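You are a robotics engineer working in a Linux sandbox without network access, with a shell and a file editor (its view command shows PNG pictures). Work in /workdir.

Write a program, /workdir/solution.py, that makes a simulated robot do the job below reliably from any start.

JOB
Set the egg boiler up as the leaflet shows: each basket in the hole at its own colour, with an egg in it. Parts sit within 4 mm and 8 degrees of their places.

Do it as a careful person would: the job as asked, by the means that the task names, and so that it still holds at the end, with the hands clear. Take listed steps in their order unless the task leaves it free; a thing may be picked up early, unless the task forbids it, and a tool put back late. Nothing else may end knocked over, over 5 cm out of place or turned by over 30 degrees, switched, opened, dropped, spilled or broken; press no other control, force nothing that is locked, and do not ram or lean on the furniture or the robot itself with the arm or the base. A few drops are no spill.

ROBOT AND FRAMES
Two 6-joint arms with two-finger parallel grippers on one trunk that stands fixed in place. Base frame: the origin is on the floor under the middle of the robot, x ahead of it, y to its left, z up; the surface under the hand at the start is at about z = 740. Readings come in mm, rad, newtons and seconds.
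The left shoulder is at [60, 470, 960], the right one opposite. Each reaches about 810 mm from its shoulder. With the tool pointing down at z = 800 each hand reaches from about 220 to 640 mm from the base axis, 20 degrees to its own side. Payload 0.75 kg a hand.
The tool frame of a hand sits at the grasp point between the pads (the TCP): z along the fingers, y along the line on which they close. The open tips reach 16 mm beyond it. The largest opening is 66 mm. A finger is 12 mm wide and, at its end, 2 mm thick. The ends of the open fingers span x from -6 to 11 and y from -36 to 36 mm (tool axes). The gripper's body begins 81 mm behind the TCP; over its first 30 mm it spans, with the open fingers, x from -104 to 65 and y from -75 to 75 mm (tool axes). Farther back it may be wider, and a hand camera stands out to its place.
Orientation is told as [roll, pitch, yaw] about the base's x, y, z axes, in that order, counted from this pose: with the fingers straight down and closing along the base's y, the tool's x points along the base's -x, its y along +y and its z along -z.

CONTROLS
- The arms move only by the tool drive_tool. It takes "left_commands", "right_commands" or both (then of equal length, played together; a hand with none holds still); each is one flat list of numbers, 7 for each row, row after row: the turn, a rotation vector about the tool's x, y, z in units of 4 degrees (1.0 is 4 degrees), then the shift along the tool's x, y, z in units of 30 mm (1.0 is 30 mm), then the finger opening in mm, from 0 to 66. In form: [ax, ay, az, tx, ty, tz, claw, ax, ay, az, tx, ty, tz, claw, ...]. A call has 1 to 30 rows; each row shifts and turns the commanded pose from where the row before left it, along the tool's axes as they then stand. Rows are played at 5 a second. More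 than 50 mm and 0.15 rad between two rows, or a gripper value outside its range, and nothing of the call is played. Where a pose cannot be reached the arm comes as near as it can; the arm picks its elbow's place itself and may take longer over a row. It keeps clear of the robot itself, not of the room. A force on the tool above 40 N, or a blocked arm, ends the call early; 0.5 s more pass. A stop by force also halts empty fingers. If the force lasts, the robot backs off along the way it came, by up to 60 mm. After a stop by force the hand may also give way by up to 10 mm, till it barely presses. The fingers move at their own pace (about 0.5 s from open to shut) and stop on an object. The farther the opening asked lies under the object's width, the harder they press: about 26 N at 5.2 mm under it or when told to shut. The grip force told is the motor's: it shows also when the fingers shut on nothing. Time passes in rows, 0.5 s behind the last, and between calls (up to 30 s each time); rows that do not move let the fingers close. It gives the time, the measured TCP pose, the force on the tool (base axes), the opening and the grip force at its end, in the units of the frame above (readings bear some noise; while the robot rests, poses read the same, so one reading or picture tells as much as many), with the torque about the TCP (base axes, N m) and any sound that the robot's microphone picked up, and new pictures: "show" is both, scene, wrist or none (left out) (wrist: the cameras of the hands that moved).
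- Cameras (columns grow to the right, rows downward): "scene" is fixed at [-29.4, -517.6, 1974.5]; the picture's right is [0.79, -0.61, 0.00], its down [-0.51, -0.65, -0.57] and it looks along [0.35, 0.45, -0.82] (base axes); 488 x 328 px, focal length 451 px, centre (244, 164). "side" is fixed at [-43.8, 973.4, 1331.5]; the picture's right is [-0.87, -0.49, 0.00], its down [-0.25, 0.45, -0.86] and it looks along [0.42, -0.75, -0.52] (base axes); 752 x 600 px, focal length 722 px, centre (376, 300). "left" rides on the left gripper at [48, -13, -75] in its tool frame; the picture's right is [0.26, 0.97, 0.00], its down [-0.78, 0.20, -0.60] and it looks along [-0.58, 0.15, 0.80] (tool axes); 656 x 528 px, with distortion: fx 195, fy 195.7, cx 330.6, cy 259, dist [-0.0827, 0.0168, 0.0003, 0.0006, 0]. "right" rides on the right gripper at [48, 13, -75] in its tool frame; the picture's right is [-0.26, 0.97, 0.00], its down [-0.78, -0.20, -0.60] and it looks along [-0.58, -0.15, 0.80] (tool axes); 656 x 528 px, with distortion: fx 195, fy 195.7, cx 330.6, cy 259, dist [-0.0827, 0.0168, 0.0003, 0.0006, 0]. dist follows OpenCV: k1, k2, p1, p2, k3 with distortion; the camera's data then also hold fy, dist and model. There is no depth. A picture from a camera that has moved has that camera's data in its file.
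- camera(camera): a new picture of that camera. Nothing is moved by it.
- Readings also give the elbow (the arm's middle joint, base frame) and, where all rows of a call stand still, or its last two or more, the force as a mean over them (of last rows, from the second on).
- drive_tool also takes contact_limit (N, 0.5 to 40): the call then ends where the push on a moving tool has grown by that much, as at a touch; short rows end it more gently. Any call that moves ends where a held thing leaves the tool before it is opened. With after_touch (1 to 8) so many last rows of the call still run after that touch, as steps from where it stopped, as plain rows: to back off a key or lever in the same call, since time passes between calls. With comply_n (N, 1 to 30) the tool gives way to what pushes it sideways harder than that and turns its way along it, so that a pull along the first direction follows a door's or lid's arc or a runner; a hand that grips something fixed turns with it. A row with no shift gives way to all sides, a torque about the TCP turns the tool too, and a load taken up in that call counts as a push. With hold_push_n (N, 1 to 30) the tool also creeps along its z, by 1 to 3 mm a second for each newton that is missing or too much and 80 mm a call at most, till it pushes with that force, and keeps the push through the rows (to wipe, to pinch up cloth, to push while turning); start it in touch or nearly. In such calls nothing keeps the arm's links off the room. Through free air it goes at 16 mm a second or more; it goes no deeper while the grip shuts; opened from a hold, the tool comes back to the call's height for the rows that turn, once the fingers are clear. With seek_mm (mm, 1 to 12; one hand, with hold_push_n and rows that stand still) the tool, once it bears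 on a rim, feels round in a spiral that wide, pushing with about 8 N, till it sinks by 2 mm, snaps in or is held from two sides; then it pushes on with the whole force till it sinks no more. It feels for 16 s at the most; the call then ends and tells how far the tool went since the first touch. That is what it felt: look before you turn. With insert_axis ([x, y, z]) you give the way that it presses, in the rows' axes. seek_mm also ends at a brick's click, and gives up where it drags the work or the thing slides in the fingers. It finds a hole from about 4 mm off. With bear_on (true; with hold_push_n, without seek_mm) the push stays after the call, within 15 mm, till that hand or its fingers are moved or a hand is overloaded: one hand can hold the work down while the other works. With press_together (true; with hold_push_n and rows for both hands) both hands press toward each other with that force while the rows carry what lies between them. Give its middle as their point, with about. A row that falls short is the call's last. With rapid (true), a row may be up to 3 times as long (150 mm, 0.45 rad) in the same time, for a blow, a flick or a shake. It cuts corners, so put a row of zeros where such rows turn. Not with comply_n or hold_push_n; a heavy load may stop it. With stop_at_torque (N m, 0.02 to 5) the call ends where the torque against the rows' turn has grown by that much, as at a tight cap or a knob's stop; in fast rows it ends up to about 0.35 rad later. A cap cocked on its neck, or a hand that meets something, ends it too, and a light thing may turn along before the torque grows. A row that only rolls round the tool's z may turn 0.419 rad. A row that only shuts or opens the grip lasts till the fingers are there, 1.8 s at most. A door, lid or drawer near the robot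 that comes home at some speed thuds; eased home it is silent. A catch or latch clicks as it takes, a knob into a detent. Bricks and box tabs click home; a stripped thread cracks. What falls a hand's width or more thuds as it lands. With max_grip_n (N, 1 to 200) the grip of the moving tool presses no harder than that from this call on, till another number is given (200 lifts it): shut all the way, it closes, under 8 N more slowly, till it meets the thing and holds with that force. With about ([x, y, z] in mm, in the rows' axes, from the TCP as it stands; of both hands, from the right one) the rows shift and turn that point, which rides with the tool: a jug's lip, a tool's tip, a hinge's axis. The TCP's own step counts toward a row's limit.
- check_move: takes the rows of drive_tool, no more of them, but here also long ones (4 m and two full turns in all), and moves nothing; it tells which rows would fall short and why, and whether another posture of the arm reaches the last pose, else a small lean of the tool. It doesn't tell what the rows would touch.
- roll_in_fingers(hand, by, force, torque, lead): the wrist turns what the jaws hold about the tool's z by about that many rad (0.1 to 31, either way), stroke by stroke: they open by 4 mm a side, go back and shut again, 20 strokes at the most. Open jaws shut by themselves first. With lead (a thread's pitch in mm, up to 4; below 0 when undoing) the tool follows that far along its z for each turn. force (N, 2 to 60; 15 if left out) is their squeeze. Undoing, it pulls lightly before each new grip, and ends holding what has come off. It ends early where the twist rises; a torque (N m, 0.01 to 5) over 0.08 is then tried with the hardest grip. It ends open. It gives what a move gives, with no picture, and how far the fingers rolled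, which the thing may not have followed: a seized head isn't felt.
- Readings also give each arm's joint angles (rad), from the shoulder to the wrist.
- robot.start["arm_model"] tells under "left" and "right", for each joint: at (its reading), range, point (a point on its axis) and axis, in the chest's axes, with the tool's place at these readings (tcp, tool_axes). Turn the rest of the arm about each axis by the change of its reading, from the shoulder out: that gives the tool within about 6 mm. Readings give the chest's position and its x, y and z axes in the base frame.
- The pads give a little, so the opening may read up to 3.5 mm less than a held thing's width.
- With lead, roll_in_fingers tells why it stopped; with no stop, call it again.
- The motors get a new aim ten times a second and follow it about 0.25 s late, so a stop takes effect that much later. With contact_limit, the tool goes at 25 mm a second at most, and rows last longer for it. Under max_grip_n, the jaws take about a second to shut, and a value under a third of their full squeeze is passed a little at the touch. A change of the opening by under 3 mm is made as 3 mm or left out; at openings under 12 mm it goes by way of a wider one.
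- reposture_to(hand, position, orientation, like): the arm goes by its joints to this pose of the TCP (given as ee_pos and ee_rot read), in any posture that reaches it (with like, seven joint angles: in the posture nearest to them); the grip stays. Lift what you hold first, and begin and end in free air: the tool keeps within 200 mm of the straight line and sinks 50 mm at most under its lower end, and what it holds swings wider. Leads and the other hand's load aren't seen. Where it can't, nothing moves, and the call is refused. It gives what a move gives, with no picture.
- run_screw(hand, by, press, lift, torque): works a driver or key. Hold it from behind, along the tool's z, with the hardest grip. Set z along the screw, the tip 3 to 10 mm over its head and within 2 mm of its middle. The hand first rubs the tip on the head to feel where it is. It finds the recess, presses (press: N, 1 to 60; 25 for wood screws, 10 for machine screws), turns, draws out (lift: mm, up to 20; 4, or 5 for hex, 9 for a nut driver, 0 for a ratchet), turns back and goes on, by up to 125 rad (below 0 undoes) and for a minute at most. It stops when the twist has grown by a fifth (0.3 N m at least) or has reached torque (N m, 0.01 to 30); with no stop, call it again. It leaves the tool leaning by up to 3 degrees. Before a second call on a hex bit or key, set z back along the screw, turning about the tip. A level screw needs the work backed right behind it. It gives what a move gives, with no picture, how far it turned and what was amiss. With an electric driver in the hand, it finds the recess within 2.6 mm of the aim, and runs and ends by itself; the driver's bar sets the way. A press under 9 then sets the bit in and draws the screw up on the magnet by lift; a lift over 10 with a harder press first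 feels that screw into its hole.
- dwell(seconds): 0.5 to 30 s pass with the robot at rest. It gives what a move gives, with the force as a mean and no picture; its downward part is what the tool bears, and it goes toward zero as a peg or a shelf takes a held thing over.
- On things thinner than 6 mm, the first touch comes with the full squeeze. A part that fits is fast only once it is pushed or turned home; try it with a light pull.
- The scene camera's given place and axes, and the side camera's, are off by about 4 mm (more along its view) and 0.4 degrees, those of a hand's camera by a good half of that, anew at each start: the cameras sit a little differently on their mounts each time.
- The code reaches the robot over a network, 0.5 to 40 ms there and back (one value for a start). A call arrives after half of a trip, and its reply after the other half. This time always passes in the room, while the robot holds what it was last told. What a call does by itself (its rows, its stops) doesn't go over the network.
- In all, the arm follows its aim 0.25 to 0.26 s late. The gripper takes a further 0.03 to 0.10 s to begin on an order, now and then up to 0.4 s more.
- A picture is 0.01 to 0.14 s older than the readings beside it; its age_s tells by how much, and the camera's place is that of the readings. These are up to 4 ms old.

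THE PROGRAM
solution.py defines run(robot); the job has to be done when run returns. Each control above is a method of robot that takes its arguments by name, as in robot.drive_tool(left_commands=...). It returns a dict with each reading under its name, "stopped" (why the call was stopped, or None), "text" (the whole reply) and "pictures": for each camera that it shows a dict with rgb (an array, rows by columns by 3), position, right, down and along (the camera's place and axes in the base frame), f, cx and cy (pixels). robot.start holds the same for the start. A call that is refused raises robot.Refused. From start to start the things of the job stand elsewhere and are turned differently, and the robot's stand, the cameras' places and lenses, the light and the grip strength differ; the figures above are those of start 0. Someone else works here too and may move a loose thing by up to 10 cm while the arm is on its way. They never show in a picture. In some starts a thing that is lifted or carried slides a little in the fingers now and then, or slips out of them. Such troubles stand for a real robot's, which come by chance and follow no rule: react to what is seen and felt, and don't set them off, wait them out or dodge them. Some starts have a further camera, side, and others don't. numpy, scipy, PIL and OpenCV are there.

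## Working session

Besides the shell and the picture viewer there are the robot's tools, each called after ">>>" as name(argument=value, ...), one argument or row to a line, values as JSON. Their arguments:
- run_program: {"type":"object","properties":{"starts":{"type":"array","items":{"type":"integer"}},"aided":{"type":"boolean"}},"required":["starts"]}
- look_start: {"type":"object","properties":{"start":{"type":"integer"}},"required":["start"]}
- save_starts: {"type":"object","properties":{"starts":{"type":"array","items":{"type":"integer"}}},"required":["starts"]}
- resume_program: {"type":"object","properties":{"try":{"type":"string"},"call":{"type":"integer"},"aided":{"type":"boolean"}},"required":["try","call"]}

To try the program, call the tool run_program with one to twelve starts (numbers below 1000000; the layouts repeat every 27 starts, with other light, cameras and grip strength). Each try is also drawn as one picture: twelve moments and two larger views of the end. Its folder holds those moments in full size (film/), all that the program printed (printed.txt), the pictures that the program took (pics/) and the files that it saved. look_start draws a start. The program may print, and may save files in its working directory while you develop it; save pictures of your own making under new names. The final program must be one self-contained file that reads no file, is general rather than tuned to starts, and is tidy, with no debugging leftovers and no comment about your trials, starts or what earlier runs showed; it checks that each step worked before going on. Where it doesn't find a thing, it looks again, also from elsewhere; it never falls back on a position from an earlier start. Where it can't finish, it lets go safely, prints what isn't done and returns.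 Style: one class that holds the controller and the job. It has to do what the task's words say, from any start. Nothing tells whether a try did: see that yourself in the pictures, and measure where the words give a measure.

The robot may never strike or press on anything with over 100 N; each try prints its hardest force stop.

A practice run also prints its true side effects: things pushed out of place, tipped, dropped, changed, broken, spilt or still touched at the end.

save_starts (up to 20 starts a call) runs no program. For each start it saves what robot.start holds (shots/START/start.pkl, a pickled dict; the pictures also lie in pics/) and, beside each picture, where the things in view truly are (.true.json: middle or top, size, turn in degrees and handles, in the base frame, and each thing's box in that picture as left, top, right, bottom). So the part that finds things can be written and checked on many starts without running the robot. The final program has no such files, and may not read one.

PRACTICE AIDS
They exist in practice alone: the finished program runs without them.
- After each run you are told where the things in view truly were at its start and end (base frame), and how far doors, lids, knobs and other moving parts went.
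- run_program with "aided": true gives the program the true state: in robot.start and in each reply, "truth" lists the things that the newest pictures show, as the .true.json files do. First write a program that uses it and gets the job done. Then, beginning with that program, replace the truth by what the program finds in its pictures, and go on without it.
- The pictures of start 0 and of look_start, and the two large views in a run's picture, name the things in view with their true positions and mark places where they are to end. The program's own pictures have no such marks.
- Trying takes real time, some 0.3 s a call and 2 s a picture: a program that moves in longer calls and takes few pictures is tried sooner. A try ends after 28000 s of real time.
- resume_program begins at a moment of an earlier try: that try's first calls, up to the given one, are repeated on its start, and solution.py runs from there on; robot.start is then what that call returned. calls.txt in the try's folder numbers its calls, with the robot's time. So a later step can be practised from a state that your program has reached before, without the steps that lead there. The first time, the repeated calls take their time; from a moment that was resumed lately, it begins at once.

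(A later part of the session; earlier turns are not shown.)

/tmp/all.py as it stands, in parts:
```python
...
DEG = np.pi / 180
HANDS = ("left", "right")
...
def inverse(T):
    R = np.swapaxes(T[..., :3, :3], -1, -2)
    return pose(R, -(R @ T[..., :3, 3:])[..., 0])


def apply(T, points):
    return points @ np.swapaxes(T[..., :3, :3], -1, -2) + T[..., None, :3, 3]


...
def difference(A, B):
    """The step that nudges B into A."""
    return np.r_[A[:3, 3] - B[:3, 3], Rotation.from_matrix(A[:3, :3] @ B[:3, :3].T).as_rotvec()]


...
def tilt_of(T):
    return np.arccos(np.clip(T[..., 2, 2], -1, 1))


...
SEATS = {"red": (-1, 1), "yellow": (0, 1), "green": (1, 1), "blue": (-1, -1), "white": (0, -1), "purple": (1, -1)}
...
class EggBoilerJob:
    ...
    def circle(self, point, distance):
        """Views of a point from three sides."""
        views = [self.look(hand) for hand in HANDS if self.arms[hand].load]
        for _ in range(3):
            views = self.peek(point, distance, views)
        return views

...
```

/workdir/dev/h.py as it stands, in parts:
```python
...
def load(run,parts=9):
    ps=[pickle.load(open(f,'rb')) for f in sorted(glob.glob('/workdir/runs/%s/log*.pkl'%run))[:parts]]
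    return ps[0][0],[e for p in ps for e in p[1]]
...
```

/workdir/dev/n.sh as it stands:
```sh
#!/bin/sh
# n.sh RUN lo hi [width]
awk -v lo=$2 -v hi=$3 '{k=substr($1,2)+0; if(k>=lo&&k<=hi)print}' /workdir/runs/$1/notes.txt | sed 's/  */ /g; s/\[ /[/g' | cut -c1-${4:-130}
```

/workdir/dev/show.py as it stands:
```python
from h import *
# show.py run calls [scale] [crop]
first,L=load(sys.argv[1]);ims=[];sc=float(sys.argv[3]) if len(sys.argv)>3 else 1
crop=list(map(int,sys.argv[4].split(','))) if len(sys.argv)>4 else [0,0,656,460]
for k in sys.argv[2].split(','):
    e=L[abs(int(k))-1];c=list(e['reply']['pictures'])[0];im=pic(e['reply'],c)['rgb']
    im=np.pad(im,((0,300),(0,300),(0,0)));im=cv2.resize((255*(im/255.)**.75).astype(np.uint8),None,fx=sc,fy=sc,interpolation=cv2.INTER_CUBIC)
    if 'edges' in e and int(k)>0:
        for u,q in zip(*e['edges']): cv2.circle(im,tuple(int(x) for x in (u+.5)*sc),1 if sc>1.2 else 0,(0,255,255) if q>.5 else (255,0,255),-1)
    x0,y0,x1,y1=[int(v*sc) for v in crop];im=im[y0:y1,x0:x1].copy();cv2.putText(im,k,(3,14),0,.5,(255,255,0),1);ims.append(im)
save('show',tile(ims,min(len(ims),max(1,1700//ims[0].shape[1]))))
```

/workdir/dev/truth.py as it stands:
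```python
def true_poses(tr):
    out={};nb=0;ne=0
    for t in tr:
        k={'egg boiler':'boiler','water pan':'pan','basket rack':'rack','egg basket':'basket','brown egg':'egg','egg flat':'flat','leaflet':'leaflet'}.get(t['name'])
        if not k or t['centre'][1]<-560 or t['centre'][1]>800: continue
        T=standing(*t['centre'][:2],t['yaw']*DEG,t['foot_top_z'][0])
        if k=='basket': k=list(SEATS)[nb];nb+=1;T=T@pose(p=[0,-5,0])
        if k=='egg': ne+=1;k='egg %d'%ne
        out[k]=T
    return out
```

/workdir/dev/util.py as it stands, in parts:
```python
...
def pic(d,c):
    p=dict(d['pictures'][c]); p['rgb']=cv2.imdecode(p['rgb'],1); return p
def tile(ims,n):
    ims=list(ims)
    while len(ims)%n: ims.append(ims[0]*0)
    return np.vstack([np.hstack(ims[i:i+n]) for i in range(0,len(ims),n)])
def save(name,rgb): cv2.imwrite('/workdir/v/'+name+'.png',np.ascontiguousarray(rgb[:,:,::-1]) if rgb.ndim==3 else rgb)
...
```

```bash
cd /workdir && export OMP_NUM_THREADS=1 OPENBLAS_NUM_THREADS=1 && cat > dev/dr.py <<'E'
from h import *
# dr.py RUN_start lo hi hand : readings of drive calls
f,L=load(sys.argv[1],int(sys.argv[3])//250+1);h=sys.argv[4] if len(sys.argv)>4 else 'left'
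for k in range(int(sys.argv[2])-1,int(sys.argv[3])):
    e=L[k];r=e['reply']
    if e['call']!='camera': print(k+1,r[h+'_gripper_width'],r[h+'_grasp_force'],r[h+'_ee_pos'],(np.array(r[h+'_ee_rot'])/DEG).round(1),r[h+'_ft_force'], e['args'].get(h+'_commands',[0])[-1])
E
python3 dev/dr.py 019_start169 523 532; python3 dev/show.py 019_start169 499,501,524,526,531,533 1.5 150,30,520,400
```

```text
523 40.8 7.8 [568.9, 88.5, 803.5] [ -2.9 -20.5 -44.5] [-3.4, 1.6, 3.6] 0.0
525 44.2 0.2 [568.8, 87.8, 804.4] [ -3.1 -20.6 -44.4] [-0.8, 0.9, 5.0] 46.8
527 46.8 0.1 [568.3, 87.5, 807.6] [ -2.7 -20.1 -44.5] [6.4, -5.6, -1.6] 46.8
528 46.8 0.1 [567.5, 89.1, 809.0] [ -2.5 -19.7 -44.7] [4.6, -3.1, -4.1] 46.8
529 46.8 0.1 [567.4, 89.3, 825.1] [ -2.5 -19.4 -44.6] [2.7, -1.2, -3.7] 46.8
530 46.8 0.1 [568.3, 87.6, 896.3] [ -3.1 -20.4 -44.6] [1.3, -1.6, -4.0] 46.8
532 65.8 0.1 [559.8, 110.5, 931.1] [ -1.1 -15.1 -47.1] [-6.7, 4.9, -2.9] 66.0
```

View /workdir/v/show.png

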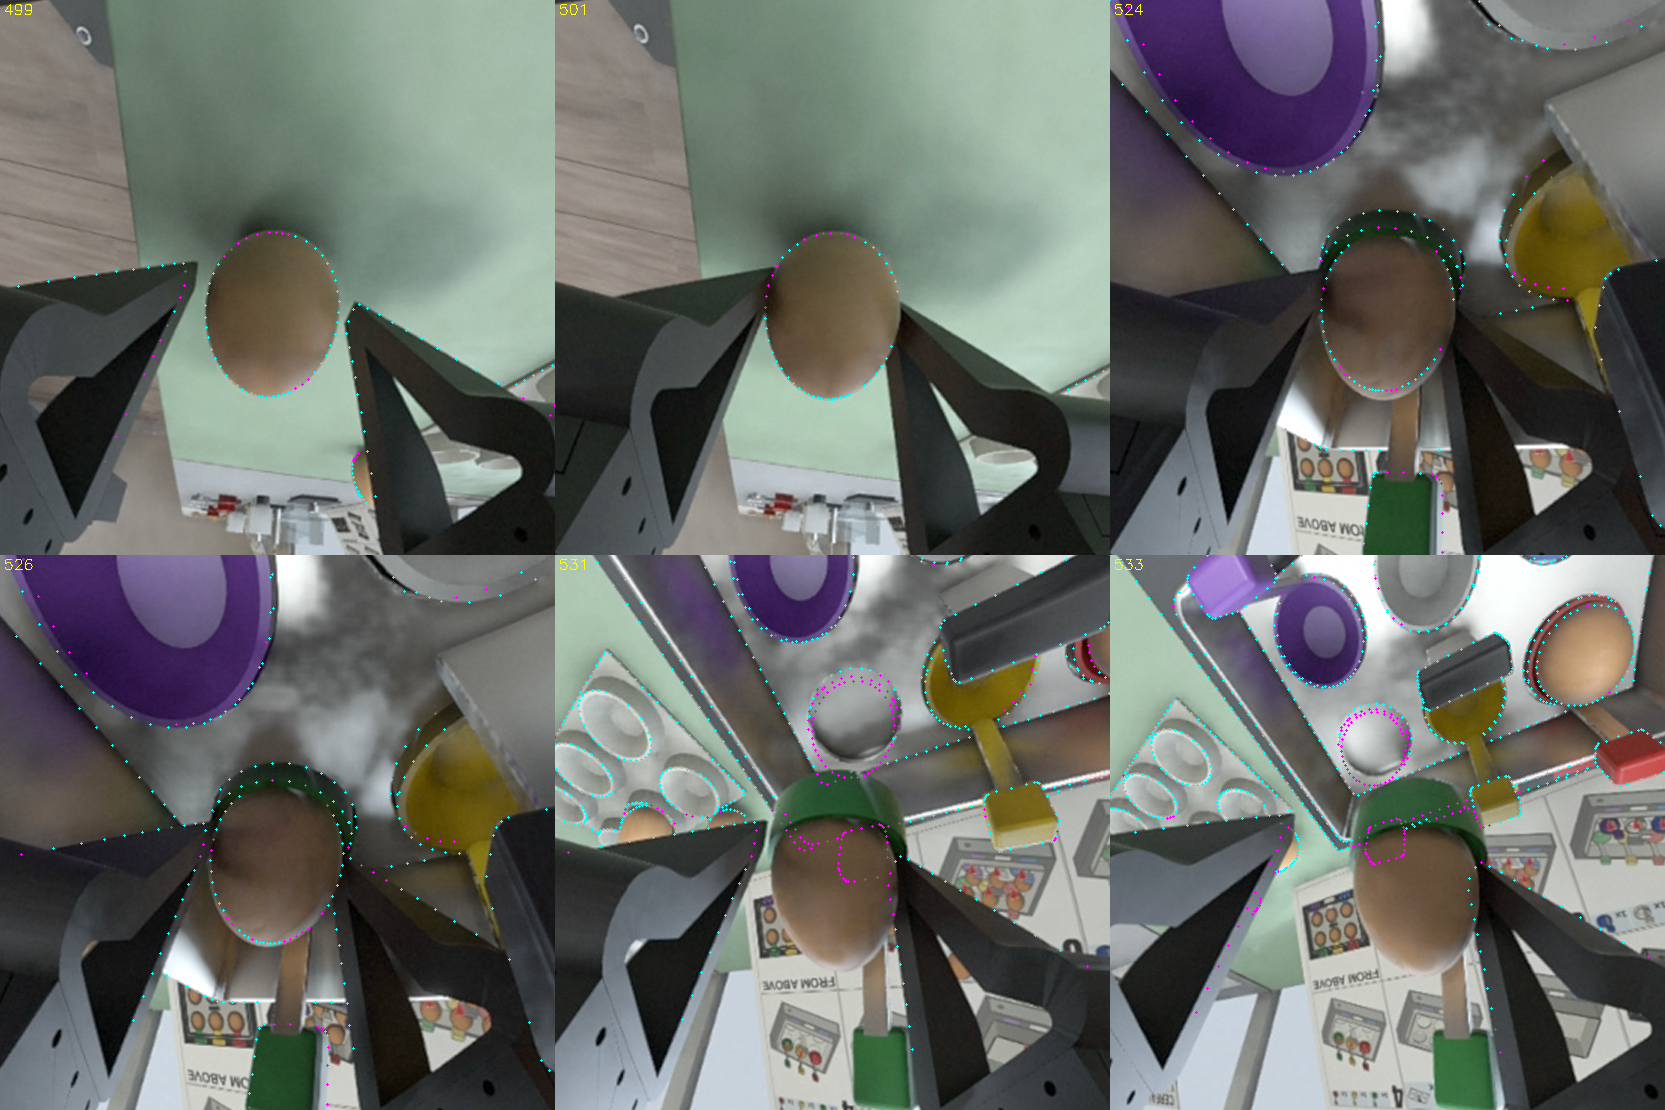

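```bash
cd /workdir && export OMP_NUM_THREADS=1 OPENBLAS_NUM_THREADS=1 && python3 - <<'E'
import sys; sys.path.insert(0,'dev')
from h import *
f,L=load('019_start169',3)
pts=np.array([[x,y,16.3] for y in(-21,21) for x in (-1.7,8)])
for k in (497,499,501,506,508,512,516,519,524,526):
    e=L[k-1]
    if 'tools' not in e: continue
    T=e['tools']['left'];E=e['belief']['egg 3'];G=e['belief']['green'];R=e['belief']['rack']
    print(k,'tips in egg z',apply(inverse(E)@T,pts)[:,2],'egg',E[:3,3],round(tilt_of(E)/DEG,1),'tips z',apply(T,pts)[:,2],'green',G[:3,3],'rack z',R[2,3].round(1))
print(apply(inverse(G)@T,pts))
print([ (t['centre'],t['foot_top_z'],t['size']) for t in L[523]['reply']['truth'] if t['name']=='egg basket'][:2])
E
```

```text
499 tips in egg z [23.56 20.31 23.62 20.37] egg [307.74 -59.81 739.49] 0.1 tips z [763.09 759.84 763.08 759.83] green [565.33  85.16 764.12] rack z 764.8
501 tips in egg z [22.29 18.97 23.42 20.1 ] egg [306.58 -60.57 738.99] 1.8 tips z [761.97 758.68 761.8  758.51] green [565.32  85.16 764.12] rack z 764.8
506 tips in egg z [22.68 19.22 23.35 19.88] egg [306.16 -60.24 787.43] 1.5 tips z [810.54 807.21 810.29 806.96] green [565.31  85.19 764.12] rack z 764.8
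508 tips in egg z [24.84 21.57 25.15 21.88] egg [560.67  82.23 879.15] 1.5 tips z [904.11 900.61 904.38 900.87] green [564.44  83.75 764.11] rack z 764.7
512 tips in egg z [25.56 22.42 24.87 21.73] egg [560.7   83.64 823.18] 0.6 tips z [848.59 845.37 848.22 845.01] green [564.67  83.37 764.11] rack z 764.7
516 tips in egg z [26.05 22.93 24.68 21.56] egg [561.48  85.53 789.89] 0.1 tips z [815.9  812.77 814.61 811.48] green [564.9   83.69 764.04] rack z 764.6
519 tips in egg z [26.07 22.93 24.51 21.37] egg [563.64  83.59 780.65] 0.8 tips z [806.64 803.39 805.32 802.07] green [565.27  83.73 764.  ] rack z 764.6
524 tips in egg z [26.05 22.92 24.44 21.3 ] egg [566.23  84.2  767.28] 1.6 tips z [793.25 789.87 791.97 788.59] green [566.59  83.21 763.99] rack z 764.6
526 tips in egg z [26.49 23.09 25.2  21.81] egg [565.1   83.46 767.68] 0.2 tips z [794.26 790.85 792.82 789.41] green [566.74  82.43 764.03] rack z 764.6
[[ 20.51 -11.42  30.18]
 [ 15.28 -18.84  26.77]
 [-13.52  13.17  28.83]
 [-18.74   5.74  25.41]]
[([582.0, 211.0, 815.0], [764.0, 866.0], [50.0, 60.0, 102.0]), ([577.0, 149.0, 815.0], [764.0, 866.0], [50.0, 60.0, 102.0])]
```

```bash
cd /workdir && export OMP_NUM_THREADS=1 OPENBLAS_NUM_THREADS=1 && cat > dev/rel.py <<'E'
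from h import *
# egg releases in baskets: tip heights, opening reached, true disturbance
pts=np.array([[x,y,16.3] for y in(-21,21) for x in (-1.7,8)])
rows=[]
for run in sorted(glob.glob('/workdir/runs/%s_start*'%sys.argv[1])):
    run=os.path.basename(run)
    if not glob.glob('/workdir/runs/%s/log0.pkl'%run): continue
    f,L=load(run)
    for k,e in enumerate(L[:-8]):
        if e['call']=='camera' and 'tools' in e and (e['before']['arms']['left']['load'] or '').startswith('egg') and L[k+1]['call']=='drive_tool' and L[k+1]['args'].get('left_commands',[0])[-1]>30:
            n=e['before']['arms']['left']['load'];T=e['tools']['left'];E=e['belief'][n]
            b=min([c for c in SEATS if c in e['belief']],key=lambda c:np.linalg.norm(e['belief'][c][:3,3]-E[:3,3]));G=e['belief'][b]
            if np.linalg.norm(G[:2,3]-E[:2,3])>15: continue
            tips=apply(inverse(G)@T,pts);r0,r1=L[k-1]['reply'],L[k+1]['reply']
            def tb(r,name='egg basket'):
                x=min([t for t in r['truth'] if t['name']==name],key=lambda t:np.linalg.norm(t['centre'][:2]-G[:2,3]));return x
            a=tb(e['reply']);later=[tb(L[k+j]['reply']) for j in range(1,6)]
            rows.append((tips[:,2].min(),'%s@%d %s low %.1f mid %.1f (x%+d) eggfoot %.0f short %.1f dz %.1f | tilt %d yaw %d rise %.0f'%(run[-3:],k+1,b[:3],tips[:,2].min(),tips[:,2].mean(),pts[tips[:,2].argmin(),0],tb(e['reply'],'brown egg')['foot_top_z'][0],L[k+1]['args']['left_commands'][-1]-r1['left_gripper_width'],r1['left_ee_pos'][2]-r0['left_ee_pos'][2],max(x['tilt'] for x in later),max(abs((x['yaw']-a['yaw']+180)%360-180) for x in later),max(x['foot_top_z'][0] for x in later)-764)))
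for _,r in sorted(rows): print(r)
E
python3 dev/rel.py 019
```

```text
165@376 red low 21.8 mid 25.2 (x+8) eggfoot 768 short 0.0 dz 0.4 | tilt 0 yaw 1 rise 0
171@570 red low 21.9 mid 25.5 (x-1) eggfoot 769 short -0.1 dz -0.7 | tilt 0 yaw 0 rise 0
164@538 gre low 21.9 mid 25.4 (x+8) eggfoot 768 short -0.2 dz -0.2 | tilt 0 yaw 0 rise 0
165@454 gre low 22.1 mid 24.4 (x+8) eggfoot 767 short 0.0 dz 0.0 | tilt 0 yaw 1 rise 0
165@536 blu low 22.5 mid 26.6 (x+8) eggfoot 768 short 0.1 dz -0.2 | tilt 0 yaw 0 rise 0
171@838 yel low 22.6 mid 25.4 (x-1) eggfoot 767 short 0.1 dz -1.4 | tilt 0 yaw 1 rise 0
163@623 blu low 23.0 mid 25.1 (x+8) eggfoot 770 short 0.1 dz 0.0 | tilt 0 yaw 0 rise 0
162@430 red low 23.0 mid 26.6 (x-1) eggfoot 768 short 0.0 dz -0.2 | tilt 0 yaw 0 rise 0
168@630 blu low 23.0 mid 25.3 (x+8) eggfoot 766 short 0.0 dz 2.1 | tilt 0 yaw 0 rise 0
173@585 gre low 23.0 mid 26.2 (x+8) eggfoot 770 short 0.1 dz -0.2 | tilt 0 yaw 1 rise 0
172@634 blu low 23.2 mid 26.8 (x-1) eggfoot 769 short 0.2 dz -0.8 | tilt 0 yaw 0 rise 0
171@951 whi low 23.3 mid 24.9 (x+8) eggfoot 768 short -0.1 dz -0.2 | tilt 0 yaw 0 rise 0
170@481 gre low 23.4 mid 25.3 (x+8) eggfoot 767 short -0.2 dz -0.5 | tilt 0 yaw 0 rise 0
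164@690 pur low 23.5 mid 24.2 (x-1) eggfoot 768 short -0.2 dz 0.0 | tilt 0 yaw 0 rise 0
166@882 blu low 23.7 mid 27.1 (x-1) eggfoot 771 short 0.0 dz -0.5 | tilt 0 yaw 0 rise 0
164@460 red low 24.0 mid 26.1 (x-1) eggfoot 769 short 0.1 dz -1.1 | tilt 0 yaw 0 rise 0
163@546 gre low 24.0 mid 25.5 (x-1) eggfoot 769 short 0.1 dz -0.4 | tilt 0 yaw 1 rise 0
169@445 red low 24.1 mid 27.4 (x-1) eggfoot 770 short 0.0 dz 0.0 | tilt 0 yaw 2 rise 0
163@707 pur low 24.2 mid 26.3 (x-1) eggfoot 768 short -0.2 dz -0.4 | tilt 0 yaw 1 rise 0
173@1006 yel low 24.2 mid 28.3 (x-1) eggfoot 767 short -0.3 dz -1.9 | tilt 0 yaw 2 rise 0
162@506 gre low 24.3 mid 26.5 (x+8) eggfoot 767 short 0.0 dz 0.4 | tilt 0 yaw 0 rise 0
163@985 yel low 24.3 mid 27.0 (x-1) eggfoot 768 short 0.1 dz -0.4 | tilt 0 yaw 0 rise 0
164@798 yel low 24.6 mid 25.5 (x+8) eggfoot 767 short 0.1 dz -0.7 | tilt 0 yaw 0 rise 0
172@438 red low 24.6 mid 26.2 (x-1) eggfoot 767 short 0.2 dz -0.8 | tilt 0 yaw 0 rise 0
169@524 gre low 24.6 mid 26.9 (x+8) eggfoot 769 short 2.6 dz 0.9 | tilt 11 yaw 13 rise 17
164@878 whi low 24.8 mid 26.1 (x-1) eggfoot 770 short -0.2 dz -0.8 | tilt 0 yaw 0 rise 0
168@472 red low 24.8 mid 26.9 (x+8) eggfoot 770 short 0.0 dz -2.1 | tilt 0 yaw 0 rise 0
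168@549 gre low 25.0 mid 27.2 (x+8) eggfoot 771 short 0.0 dz -0.4 | tilt 0 yaw 0 rise 0
164@614 blu low 25.1 mid 26.3 (x-1) eggfoot 770 short -0.2 dz -1.8 | tilt 0 yaw 0 rise 0
162@772 pur low 25.1 mid 27.0 (x-1) eggfoot 771 short 0.0 dz -1.8 | tilt 0 yaw 0 rise 0
162@582 blu low 25.1 mid 27.1 (x-1) eggfoot 772 short 0.1 dz -0.9 | tilt 0 yaw 0 rise 0
163@931 whi low 25.2 mid 26.3 (x-1) eggfoot 770 short 0.1 dz -1.2 | tilt 0 yaw 1 rise 0
173@661 blu low 25.2 mid 26.8 (x-1) eggfoot 769 short 0.1 dz -0.9 | tilt 0 yaw 0 rise 0
168@711 pur low 25.3 mid 26.2 (x-1) eggfoot 767 short 0.1 dz -0.6 | tilt 0 yaw 0 rise 0
173@868 yel low 25.3 mid 26.7 (x-1) eggfoot 767 short -0.3 dz -3.7 | tilt 0 yaw 1 rise 0
173@951 whi low 25.3 mid 26.5 (x-1) eggfoot 767 short 0.2 dz -1.4 | tilt 0 yaw 0 rise 0
173@739 pur low 25.4 mid 26.2 (x-1) eggfoot 772 short -0.3 dz -1.5 | tilt 0 yaw 1 rise 0
172@517 gre low 25.5 mid 27.5 (x+8) eggfoot 769 short -0.1 dz -1.4 | tilt 0 yaw 0 rise 0
172@823 whi low 25.5 mid 26.5 (x-1) eggfoot 771 short -0.1 dz -1.1 | tilt 0 yaw 0 rise 0
170@394 red low 25.6 mid 27.9 (x+8) eggfoot 769 short 0.0 dz -2.6 | tilt 0 yaw 0 rise 0
165@770 whi low 25.7 mid 26.8 (x-1) eggfoot 772 short 0.0 dz 0.0 | tilt 0 yaw 0 rise 0
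168@988 whi low 25.8 mid 26.8 (x-1) eggfoot 771 short 0.0 dz 0.0 | tilt 0 yaw 0 rise 0
165@619 pur low 25.9 mid 26.5 (x-1) eggfoot 769 short 0.0 dz -0.2 | tilt 0 yaw 0 rise 0
168@906 yel low 25.9 mid 26.7 (x-1) eggfoot 768 short 0.0 dz -2.0 | tilt 0 yaw 0 rise 0
163@788 yel low 26.0 mid 26.5 (x-1) eggfoot 767 short -0.2 dz -0.3 | tilt 0 yaw 0 rise 0
170@717 yel low 26.1 mid 26.9 (x-1) eggfoot 769 short 0.0 dz -0.5 | tilt 0 yaw 0 rise 0
170@557 blu low 26.3 mid 27.0 (x-1) eggfoot 769 short -0.2 dz -1.5 | tilt 0 yaw 0 rise 0
170@795 whi low 26.4 mid 27.2 (x-1) eggfoot 772 short -0.2 dz -0.2 | tilt 0 yaw 0 rise 0
162@852 yel low 26.5 mid 27.2 (x-1) eggfoot 772 short 0.0 dz -0.5 | tilt 0 yaw 0 rise 0
166@565 red low 26.6 mid 27.7 (x+8) eggfoot 772 short 0.1 dz 0.3 | tilt 0 yaw 0 rise 0
172@713 pur low 26.9 mid 27.6 (x-1) eggfoot 770 short -0.1 dz -0.2 | tilt 0 yaw 0 rise 0
162@893 whi low 27.0 mid 27.7 (x-1) eggfoot 774 short 0.0 dz -1.4 | tilt 0 yaw 0 rise 0
173@498 red low 27.3 mid 29.4 (x-1) eggfoot 768 short 0.1 dz -0.4 | tilt 0 yaw 0 rise 0
165@694 yel low 27.4 mid 30.8 (x+8) eggfoot 767 short 0.2 dz -1.5 | tilt 0 yaw 0 rise 0
163@445 red low 27.8 mid 29.6 (x-1) eggfoot 774 short -0.2 dz 0.3 | tilt 0 yaw 1 rise 0
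171@689 blu low 30.6 mid 31.6 (x-1) eggfoot 776 short -0.1 dz 3.1 | tilt 0 yaw 0 rise 0
170@634 pur low 30.9 mid 32.0 (x-1) eggfoot 773 short 0.0 dz -3.2 | tilt 0 yaw 1 rise 0
169@1181 blu low 37.1 mid 42.0 (x+8) eggfoot 789 short 0.3 dz -0.2 | tilt 4 yaw 4 rise 0
166@802 gre low 41.1 mid 44.3 (x+8) eggfoot 775 short 0.0 dz 0.6 | tilt 0 yaw 0 rise 0
```

```bash
cd /workdir && export OMP_NUM_THREADS=1 OPENBLAS_NUM_THREADS=1 && python3 dev/show.py 019_start169 499,-519,-524,-526,-531,-533 3.2 250,120,425,280; dev/n.sh 019_start169 488 500 150; python3 dev/dr.py 019_start169 495 500
```

```text
[488 596] look right boil:33/0.85 egg3:33/0.86 flat:74/0.74
[488 596] released egg 3 [308.8 -60.1 739.6] [241.6 28.3 0.2 0. ] 0.86
[488 596] route egg 3 green left 3.93 43 [241.6 28.3 0.2 0. ]
[491 607] look left egg1:4/0.83 egg3:39/0.79 egg4:16/0.73 egg5:7/0.62 flat:116/0.78
[493 608] look left egg1:6/0.80 egg3:44/0.79 egg4:8/0.59 egg5:4/0.54 flat:97/0.77
[494 610] hop l z785 err [0.2 -1.2 2.1] [-0.2 -0.2 -0.2] trim [2. -0.5 -2.2]
[495 611] hop l z782 err [-0.6 -0. -1.3] [0.1 0. -0.1] trim [1.7 0.5 -4.2]
[496 611] look left egg1:6/0.80 egg3:45/0.76 egg4:7/0.68 flat:85/0.77
[497 612] hop l z774 err [-0. 0.2 0.3] [0.1 -0.2 -0.6] trim [2.2 0.1 -2.8]
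[498 613] hop l z769 err [-0.5 1.4 -0.9] [0.4 -0. -0.6] trim [2. -0. -3.]
[499 613] look left egg1:7/0.77 egg3:46/0.71 flat:67/0.78
[499 613] bottom [-0.7 1.6 0.3] -0.92 [2. -0. -3.] [-0.9, 1.6, 2.1]
[500 615] width 40.80 8.30 [-0.9 2.6 -0.8 -0.3 -0.2 -0.3]
495 56.9 0.1 [312.8, -56.9, 789.1] [ -0.9 -20.7 -90.5] [-0.8, -1.0, 1.6] 57.0
497 56.9 0.1 [313.3, -56.6, 782.9] [ -0.7 -20.6 -90.5] [0.6, -1.3, 1.8] 57.0
498 56.9 0.1 [312.8, -55.7, 775.7] [ -0.9 -20.3 -90.4] [-0.9, 1.6, 2.1] 57.0
500 40.8 8.3 [310.9, -57.0, 775.2] [ -1.  -20.6 -90.5] [0.2, -0.5, 1.1] 0.0
```

View /workdir/v/show.png

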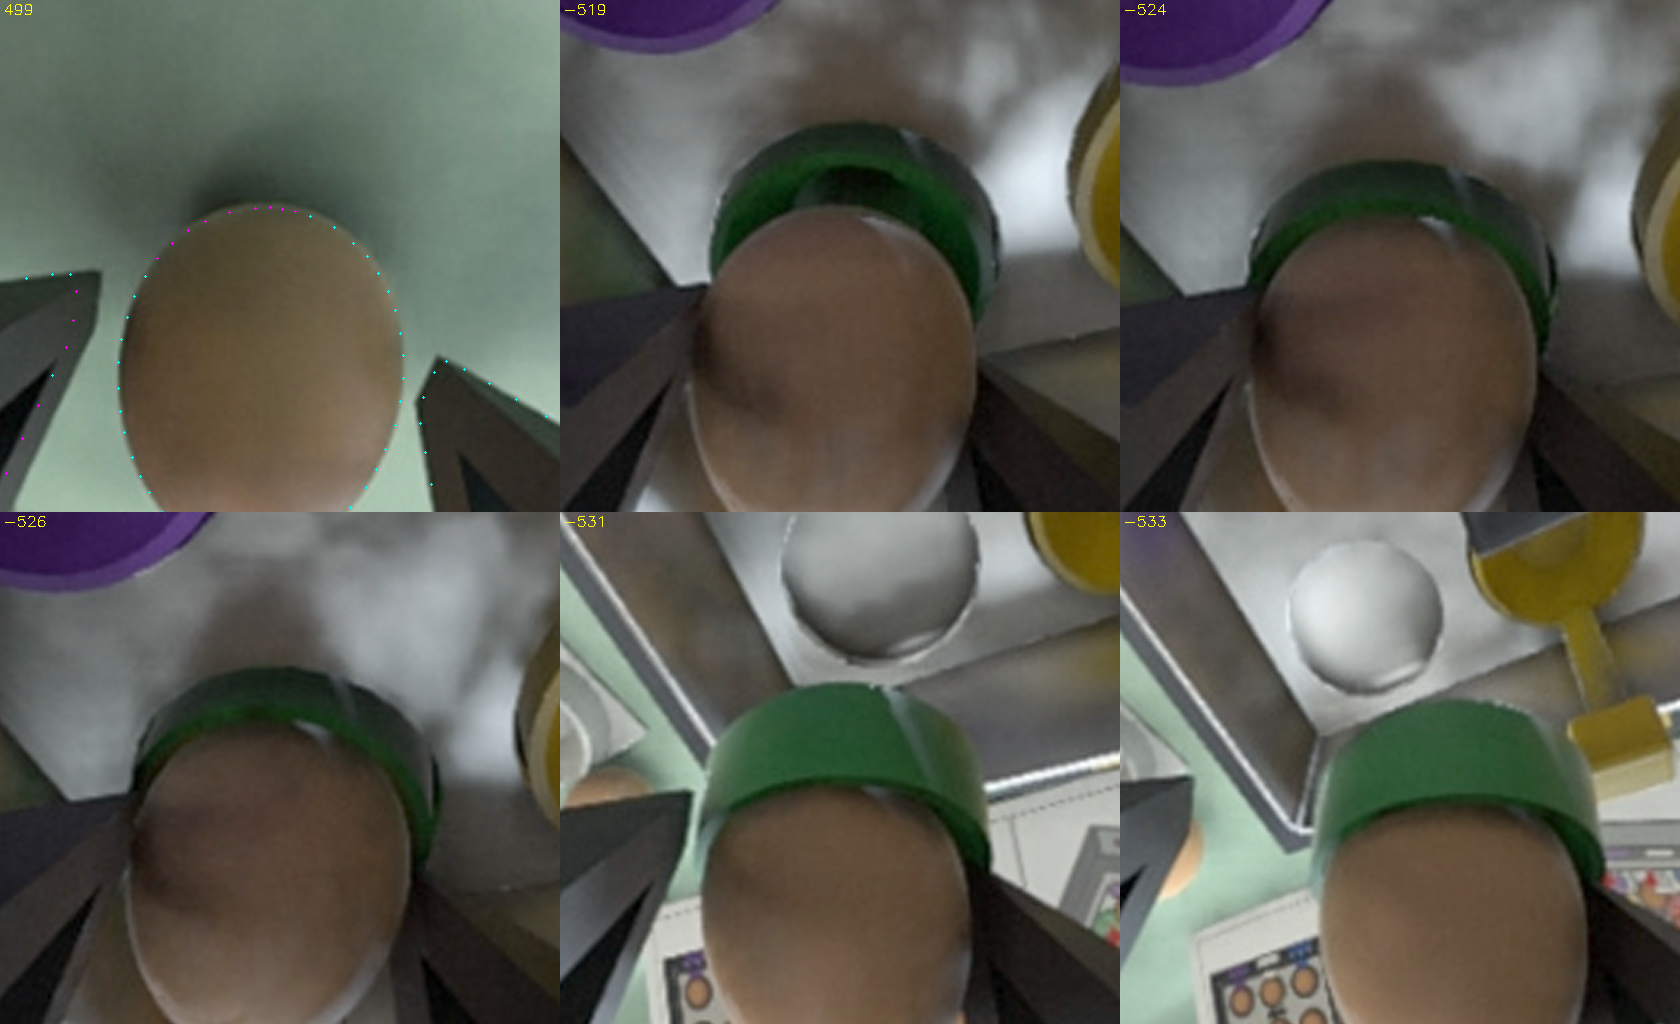

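```bash
cd /workdir && export OMP_NUM_THREADS=1 OPENBLAS_NUM_THREADS=1 && cat > dev/mt.py <<'E'
from h import *
np.set_printoptions(precision=1)
for run in sorted(glob.glob('/workdir/runs/%s_start*'%sys.argv[1])):
    run=os.path.basename(run)
    if not glob.glob('/workdir/runs/%s/log0.pkl'%run): continue
    f,L=load(run,3);S=[(k+1,e['before']) for k,e in enumerate(L) if 'before' in e]
    for h in HANDS:
        m0=S[0][1]['cameras'][h]['pose'];sl=S[0][1]['cameras'][h]['slot']
        print(run[-3:],h[0],*[difference(S[i][1]['cameras'][h]['pose'],m0)[:3] for i in (8,30,100,-1)],difference(S[-1][1]['cameras'][h]['pose'],m0)[3:]/DEG,'sd',np.sqrt(np.diag(S[-1][1]['P'][sl,sl]))[:3].round(2), f['pictures'][h]['f'])
E
python3 dev/mt.py 019; cat src/30_image.py
```

```text
162 l [-2.4  1.4  1.4] [-2.3  1.4  1.9] [-2.3  1.3  1.8] [-2.3  1.3  1.7] [-0.  -0.1 -0.1] sd [0.  0.  0.1] 195.0
162 r [ 1.7  0.9 -1.8] [ 1.7  0.9 -1.8] [ 1.7  0.9 -1.8] [ 1.7  0.7 -1.9] [-0.1  0.1 -0. ] sd [0.  0.1 0.1] 195.0
163 l [ 1.5 -1.7 -2.8] [ 2.  -1.4 -2.5] [ 2.  -1.2 -2.5] [ 2.  -1.3 -2.6] [ 0.2 -0.3  0.2] sd [0.  0.1 0.1] 195.0
163 r [-1.2 -1.1 -0. ] [-1.2 -1.1 -0. ] [-1.1 -1.2 -0.1] [-1.1 -1.1  0.2] [ 0.2 -0.1  0. ] sd [0.  0.1 0.1] 195.0
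164 l [ 2.1 -0.2 -0.6] [ 2.3 -0.2 -0.3] [ 2.4 -0.2 -0.6] [ 2.4 -0.2 -0.8] [ 0.1 -0.1  0. ] sd [0.  0.1 0.1] 195.0
164 r [-1.5  1.7  2.9] [-1.5  1.7  3. ] [-1.4  1.7  3. ] [-1.5  1.6  2.9] [-0.1  0.1  0.1] sd [0.  0.1 0.1] 195.0
165 l [ 0.4 -0.2  0.3] [ 0.6 -0.1  0.5] [0.7 0.2 0.4] [0.7 0.1 0.4] [ 0.2 -0.   0.4] sd [0.  0.  0.1] 195.0
165 r [ 0.6 -0.6  1.3] [ 0.6 -0.5  1.3] [ 0.6 -0.5  1.3] [ 0.6 -0.6  1.2] [0.1 0.1 0.1] sd [0.1 0.1 0.1] 195.0
166 l [0.7 1.8 5.4] [0.7 1.8 5.5] [0.9 1.9 5.5] [0.9 1.9 5.4] [ 0.1 -0.1  0.1] sd [0.  0.1 0.1] 195.0
166 r [-1.2 -3.7  8.9] [-1.2 -3.7  8.9] [-1.2 -3.4  9.1] [-1.2 -3.   8.7] [ 0.  -0.2 -0.9] sd [0.  0.  0.1] 195.0
168 l [-0.4  0.8  0.7] [-0.3  0.8  0.9] [-0.1  0.7  0.6] [-0.3  0.7  0.9] [-0.  -0.2 -0.2] sd [0.  0.  0.1] 195.0
168 r [-0.7  1.5  2.7] [-0.7  1.6  2.7] [-0.6  1.7  2.9] [-0.6  1.6  2.9] [-0.  -0.1 -0. ] sd [0.  0.1 0.1] 195.0
169 l [-0.   2.5  4.9] [-0.1  2.3  5.2] [-0.2  1.6  5.1] [-0.1  1.5  4.7] [-0.2  0.   0.6] sd [0.  0.  0.1] 195.0
169 r [-1.5 -2.9  9. ] [-1.5 -2.9  9. ] [-1.7 -2.1  9.3] [-1.5 -2.7  9.1] [ 0.1  0.2 -1.1] sd [0.  0.1 0.1] 195.0
170 l [-0.7  0.8  0.7] [-0.6  0.7  1. ] [-0.5  0.7  0.8] [-0.5  0.8  0.8] [-0.  -0.1 -0. ] sd [0.  0.  0.1] 195.0
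170 r [ 0.7  0.8 -3.3] [ 0.7  0.8 -3.3] [ 1.   0.7 -3.1] [ 0.9  0.7 -3.3] [ 0.4  0.2 -0.3] sd [0.1 0.1 0.1] 195.0
171 l [ 1.1 -0.6  2.5] [ 1.2 -0.7  2.8] [ 1.3 -0.7  2.7] [ 1.3 -0.7  2.7] [-0.  -0.2 -0.1] sd [0.  0.1 0.1] 195.0
171 r [ 4.7 -1.3 -1.7] [ 4.7 -1.3 -1.7] [ 4.8 -1.4 -1.5] [ 4.9 -1.5 -1.6] [ 0.  -0.3 -0.1] sd [0.  0.1 0.1] 195.0
172 l [-2.7  1.4  4.1] [-2.8  1.3  4.4] [-2.8  1.3  4.3] [-2.8  1.3  4.3] [-0.1  0.1  0.2] sd [0. 0. 0.] 195.0
172 r [ 0.  -1.1 -0.5] [ 0.  -1.1 -0.5] [ 0.  -0.9 -0.2] [-0.  -1.  -0.2] [ 0.1 -0.1  0.4] sd [0.  0.1 0.1] 195.0
173 l [-0.1 -1.3  3. ] [-0.1 -1.5  3.2] [-0.  -1.4  3.1] [-0.  -1.3  3. ] [-0.2 -0.1  0.2] sd [0.  0.  0.1] 195.0
173 r [-0.8  0.7  2.8] [-0.8  0.7  2.8] [-0.8  0.7  2.8] [-0.8  0.6  2.8] [0.4 0.  0.1] sd [0.  0.1 0.1] 195.0
# ------------------------------------------------------------------ pictures

TABLE_RGB = np.array([136.0, 156.0, 132.0])
HUES = {"red": (2, 11, 0.45), "egg": (30, 9, 0.28), "yellow": (52, 8, 0.47), "green": (128, 20, 0.42),
        "blue": (220, 16, 0.4), "purple": (268, 18, 0.3)}
ROUNDS = ((1.0, 0.2), (0.3, 0.05), (0.05, 0.01))
ARM_RADIUS = 48.0


def project(lens, camera, points):
    """Pixel places of points, and whether each lies in the picture."""
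    local = (points - camera[:3, 3]) @ camera[:3, :3]
    depth = np.maximum(local[..., 2], 1.0)
    x, y = local[..., 0] / depth, local[..., 1] / depth
    k1, k2, p1, p2, k3 = lens.dist
    r2 = x * x + y * y
    gain = 1 + r2 * (k1 + r2 * (k2 + r2 * k3))
    u = lens.fx * (x * gain + 2 * p1 * x * y + p2 * (r2 + 2 * x * x)) + lens.cx - 0.5
    v = lens.fy * (y * gain + p1 * (r2 + 2 * y * y) + 2 * p2 * x * y) + lens.cy - 0.5
    return np.stack([u, v], -1), (local[..., 2] > 10) & (u > 3) & (u < lens.width - 4) & (v > 3) & (v < lens.height - 4)


def sample(image, pixels):
    flat = np.clip(pixels, -1e3, 1e4).astype(np.float32).reshape(-1, 2)
    grid = np.pad(flat, ((0, 1024 - len(flat) % 1024), (0, 0))).reshape(-1, 1024, 2)
    values = cv2.remap(image, grid, None, cv2.INTER_LINEAR, borderMode=cv2.BORDER_REPLICATE)
    return values.reshape((-1,) + image.shape[2:])[:len(flat)].reshape(pixels.shape[:-1] + image.shape[2:])


def colour_maps(rgb):
    """For each colour, how much each pixel of a white-balanced picture looks like it (0 to 1)."""
    hue, saturation, value = cv2.split(cv2.cvtColor(rgb, cv2.COLOR_RGB2HSV))

    def tinted(centre, width, least):
        off = np.abs((hue - centre + 180) % 360 - 180)
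        return ramp(off, width + 6, width) * ramp(saturation, least * 0.7, least * 1.1) * ramp(value, 15, 35)

    maps = {name: tinted(*spec) for name, spec in HUES.items()}
    red, green, blue = cv2.split(rgb)
    maps["table"] = ramp(np.maximum(red, blue) / (green + 1), 0.95, 0.905) * ramp(saturation, 0.45, 0.33) * ramp(value, 40, 70)
    plain = ramp(saturation, 0.4, 0.28) * (1 - maps["table"])
    maps["steel"] = plain * ramp(value, 25, 50)
    maps["white"] = plain * ramp(value, 70, 110)
    maps["paper"] = maps["white"] * ramp(blue - red, 10, 2) * ramp(saturation, 0.2, 0.15)
    maps["black"] = np.maximum(ramp(value, 60, 40), plain * ramp(value, 125, 85))
    return maps


def hidden_by(body, T, eye, points, margin):
    """Which points a convex body at pose T, grown by margin, hides from the eye."""
    start = (eye - T[:3, 3]) @ T[:3, :3]
    rays = (points - eye) @ T[:3, :3]
    length = np.linalg.norm(rays, axis=1)
    rays = rays / length[:, None]
    ahead = body.centre - start
    along = np.clip(rays @ ahead, 0, length)
    near = np.linalg.norm(ahead - rays * along[:, None], axis=1) < np.linalg.norm(body.half) + margin
    hidden = np.zeros(len(points), bool)
    if near.any():
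        rays, length = rays[near], length[near]
        slope = rays @ body.planes[:, :3].T + 1e-12
        reach = (margin - body.planes[:, :3] @ start - body.planes[:, 3]) / slope
        enter = np.where(slope < 0, reach, 0).max(1)
        leave = np.where(slope > 0, reach, np.inf).min(1)
        blocked = (enter < leave) & (enter < length - 1)
        if body.mouth:
            entry = start + rays * enter[:, None] - body.centre
            through_mouth = (entry[:, 2] > body.half[2] + margin - 0.01) & (np.abs(entry[:, :2]) < body.mouth).all(1)
            blocked &= ~(through_mouth & (leave > length - 2))
        hidden[near] = blocked
    return hidden


def showing(edges, T, eye):
    """Which pieces of an edge set are turned so that they make an edge for the eye."""
    local = np.r_[(eye - T[:3, 3]) @ T[:3, :3], 1.0]
    return (edges.face_a @ local > 0) != (edges.face_b @ local > 0)


def edge_candidates(view, edges, reach, keep=4):
    """Offsets along the edges' normals at which the picture has an edge, and how well each suits."""
    pixels, normals, colours = edges.pixels, edges.normals, edges.colours
    steps = np.arange(-reach - 2, reach + 2.25, 0.5)
    line = pixels[:, None] + normals[:, None] * steps[:, None]
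    aside = normals[:, None, ::-1] * [1, -1]
    profile = sum(sample(view.tone, line + k * aside) for k in (-1, 0, 1)) / 3
    slope = np.linalg.norm(profile[:, 2:] - profile[:, :-2], axis=2)
    own = np.zeros(line.shape[:2])
    for colour in set(colours):
        own[colours == colour] = sample(view.maps[colour], line[colours == colour])
    before, here, after = slope[:, 2:-4], slope[:, 3:-3], slope[:, 4:-2]
    quality = ((here >= before) & (here > after)) * here ** 2 / (here ** 2 + 0.4 ** 2)
    quality *= (0.15 + 0.85 * own[:, :-8]) * (1 - 0.7 * own[:, 8:])
    offset = steps[4:-4] + 0.25 * np.clip((after - before) / np.maximum(2 * here - before - after, 1e-6), -1, 1)
    best = np.argsort(-quality, axis=1)[:, :keep]
    return np.take_along_axis(offset, best, 1), np.take_along_axis(quality, best, 1)


def in_sight(view, items, points, owners, arm_radius):
    """Which points are hidden neither by the items nor by an arm. owners index into items."""
    eye = view.camera[:3, 3]
    rays, length = unit(points - eye), np.linalg.norm(points - eye, axis=1)
    balls = view.arm_points - eye
    along = rays @ balls.T
    free = ~(((balls ** 2).sum(1) - along ** 2 < arm_radius ** 2) & (along > 0) & (along < length[:, None])).any(1)
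    for k, (_, look, T) in enumerate(items):
        for body in look.solids:
            for chosen, margin in ((free & (owners != k), 1.5), (free & (owners == k), -0.3)):
                if chosen.any():
                    free[chosen] = ~hidden_by(body, T, eye, points[chosen], margin)
    return free


def outline(view, items, wanted, arms=True):
    """The pieces of edge that a view should show of the wanted items, and how a shift moves each across itself."""
    parts = []
    for k in wanted:
        _, look, T = items[k]
        for edges in look.edges:
            on = showing(edges, T, view.camera[:3, 3])
            parts.append((apply(T, edges.middle[on]), edges.span[on] @ T[:3, :3].T, edges.outward[on] @ T[:3, :3].T,
                          np.full(on.sum(), k), np.full(on.sum(), edges.colour), np.full(on.sum(), edges.telling)))
    columns = [np.concatenate(column) for column in zip(*parts)]
    keep = project(view.lens, view.camera, columns[0])[1]
    keep[keep] = in_sight(view, items, columns[0][keep], columns[3][keep], ARM_RADIUS * arms)
    points, spans, outward, owners, colours, telling = (column[keep] for column in columns)
    pixels = project(view.lens, view.camera, points)[0]
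    slopes = np.stack([project(view.lens, view.camera, points + 0.01 * axis)[0] - pixels for axis in np.eye(3)], -1) / 0.01
    tangents = np.einsum("nij,nj->ni", slopes, spans)
    normals = unit(tangents)[:, ::-1] * [1, -1]
    normals *= np.sign(np.einsum("ni,nij,nj->n", normals, slopes, outward))[:, None]
    return Record(points=points, pixels=pixels, normals=normals, colours=colours, owners=owners, telling=telling,
                  pulls=np.einsum("ni,nij->nj", normals, slopes),
                  weights=np.minimum(1, np.linalg.norm(tangents, axis=1) / 5))


def search_reach(rows, prior, share):
    """How many pixels to either side an edge may lie."""
    return int(np.clip(2.5 * share * np.sqrt(((rows @ prior) * rows).sum(1).max(initial=0)), 4, 28))


def align(rows, weights, offsets, quality, prior, moved, shares):
    """One round of a robust fit of edges that have several candidates each.

    rows tell how the state moves each edge; it has already moved from its prior mean by moved.
    Gives the further step, the new covariance and how well each edge was found.
    """
    spread = np.sqrt(np.maximum(((rows @ prior) * rows).sum(1), 0))
    step = np.zeros_like(moved)
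    for share in np.geomspace(*shares, 7):
        blur = np.hypot(np.minimum(share * spread, 15), 1.0 + share)
        votes = quality * np.exp(-0.5 * ((offsets - (rows @ step)[:, None]) / blur[:, None]) ** 2)
        found = votes.sum(1) / (votes.sum(1) + 0.15)
        measured = (votes * offsets).sum(1) / (votes.sum(1) + 1e-12) + rows @ moved
        weighted = rows.T * (found * weights / blur ** 2)
        posterior = np.linalg.solve(np.eye(len(prior)) + prior @ (weighted @ rows), prior)
        step = posterior @ (weighted @ measured) - moved
    votes = (quality * np.exp(-0.5 * (offsets - (rows @ step)[:, None]) ** 2)).sum(1)
    return step, (posterior + posterior.T) / 2, votes / (votes + 0.15)


def agreement(found, weights, telling):
    """How well a thing's edges were found, from 0 to about 0.85. Its handle or marks have to agree as well."""
    whole = weights @ found / (weights.sum() + 1e-9)
    return min(whole, 0.1 + ((weights * telling) @ found + whole) / (weights @ telling + 1))


def contrast(view, edges, moves, margin):
    """For each move of the edges, how much more of their colour lies just inside them than just outside."""
    score = np.zeros(len(moves))
    for colour in set(edges.colours):
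        own = np.flatnonzero(edges.colours == colour)
        some = own[::len(own) // 40 + 1]
        weights = edges.weights[some] * edges.weights[own].sum() / edges.weights[some].sum()
        for side in (-1, 1):
            points = edges.points[some] + side * margin * unit(edges.pulls[some])
            pixels, inside = project(view.lens, view.camera, apply(moves, points))
            score -= side * ((sample(view.maps[colour], pixels) - 0.5) * inside) @ weights
    return score
```

```bash
cd /workdir && export OMP_NUM_THREADS=1 OPENBLAS_NUM_THREADS=1; python3 - <<'E'
import sys; sys.path.insert(0,'dev')
from h import *
ims=[]
for st in (166,169,165):
    f,L=load('019_start%d'%st,1)
    for h in HANDS:
        k,e=[(k,e) for k,e in enumerate(L) if e['call']=='camera' and e['args']['camera']==h][0]
        im=pic(e['reply'],h)['rgb'];sc=2
        im=cv2.resize((255*(im/255.)**.75).astype(np.uint8),None,fx=sc,fy=sc,interpolation=cv2.INTER_CUBIC)
        for u,q in zip(*e['edges']): cv2.circle(im,tuple(int(x) for x in (u+.5)*sc),1,(0,255,255) if q>.5 else (255,0,255),-1)
        im=im[300:800,240:1080].copy();cv2.putText(im,'%d %s %d'%(st,h,k+1),(3,14),0,.5,(255,255,0),1);ims.append(im)
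        p=e['reply']['pictures'][h];print(st,h,p['f'],p['fy'],p['cx'],p['cy'],p['dist'],f[h+'_gripper_width'])
save('show',tile(ims,2))
E
```

```text
166 left 195.0 195.7 330.6 259.0 [-0.08  0.02  0.    0.    0.  ] 66.0
166 right 195.0 195.7 330.6 259.0 [-0.08  0.02  0.    0.    0.  ] 66.0
169 left 195.0 195.7 330.6 259.0 [-0.08  0.02  0.    0.    0.  ] 66.0
169 right 195.0 195.7 330.6 259.0 [-0.08  0.02  0.    0.    0.  ] 66.0
165 left 195.0 195.7 330.6 259.0 [-0.08  0.02  0.    0.    0.  ] 66.0
165 right 195.0 195.7 330.6 259.0 [-0.08  0.02  0.    0.    0.  ] 66.0
```

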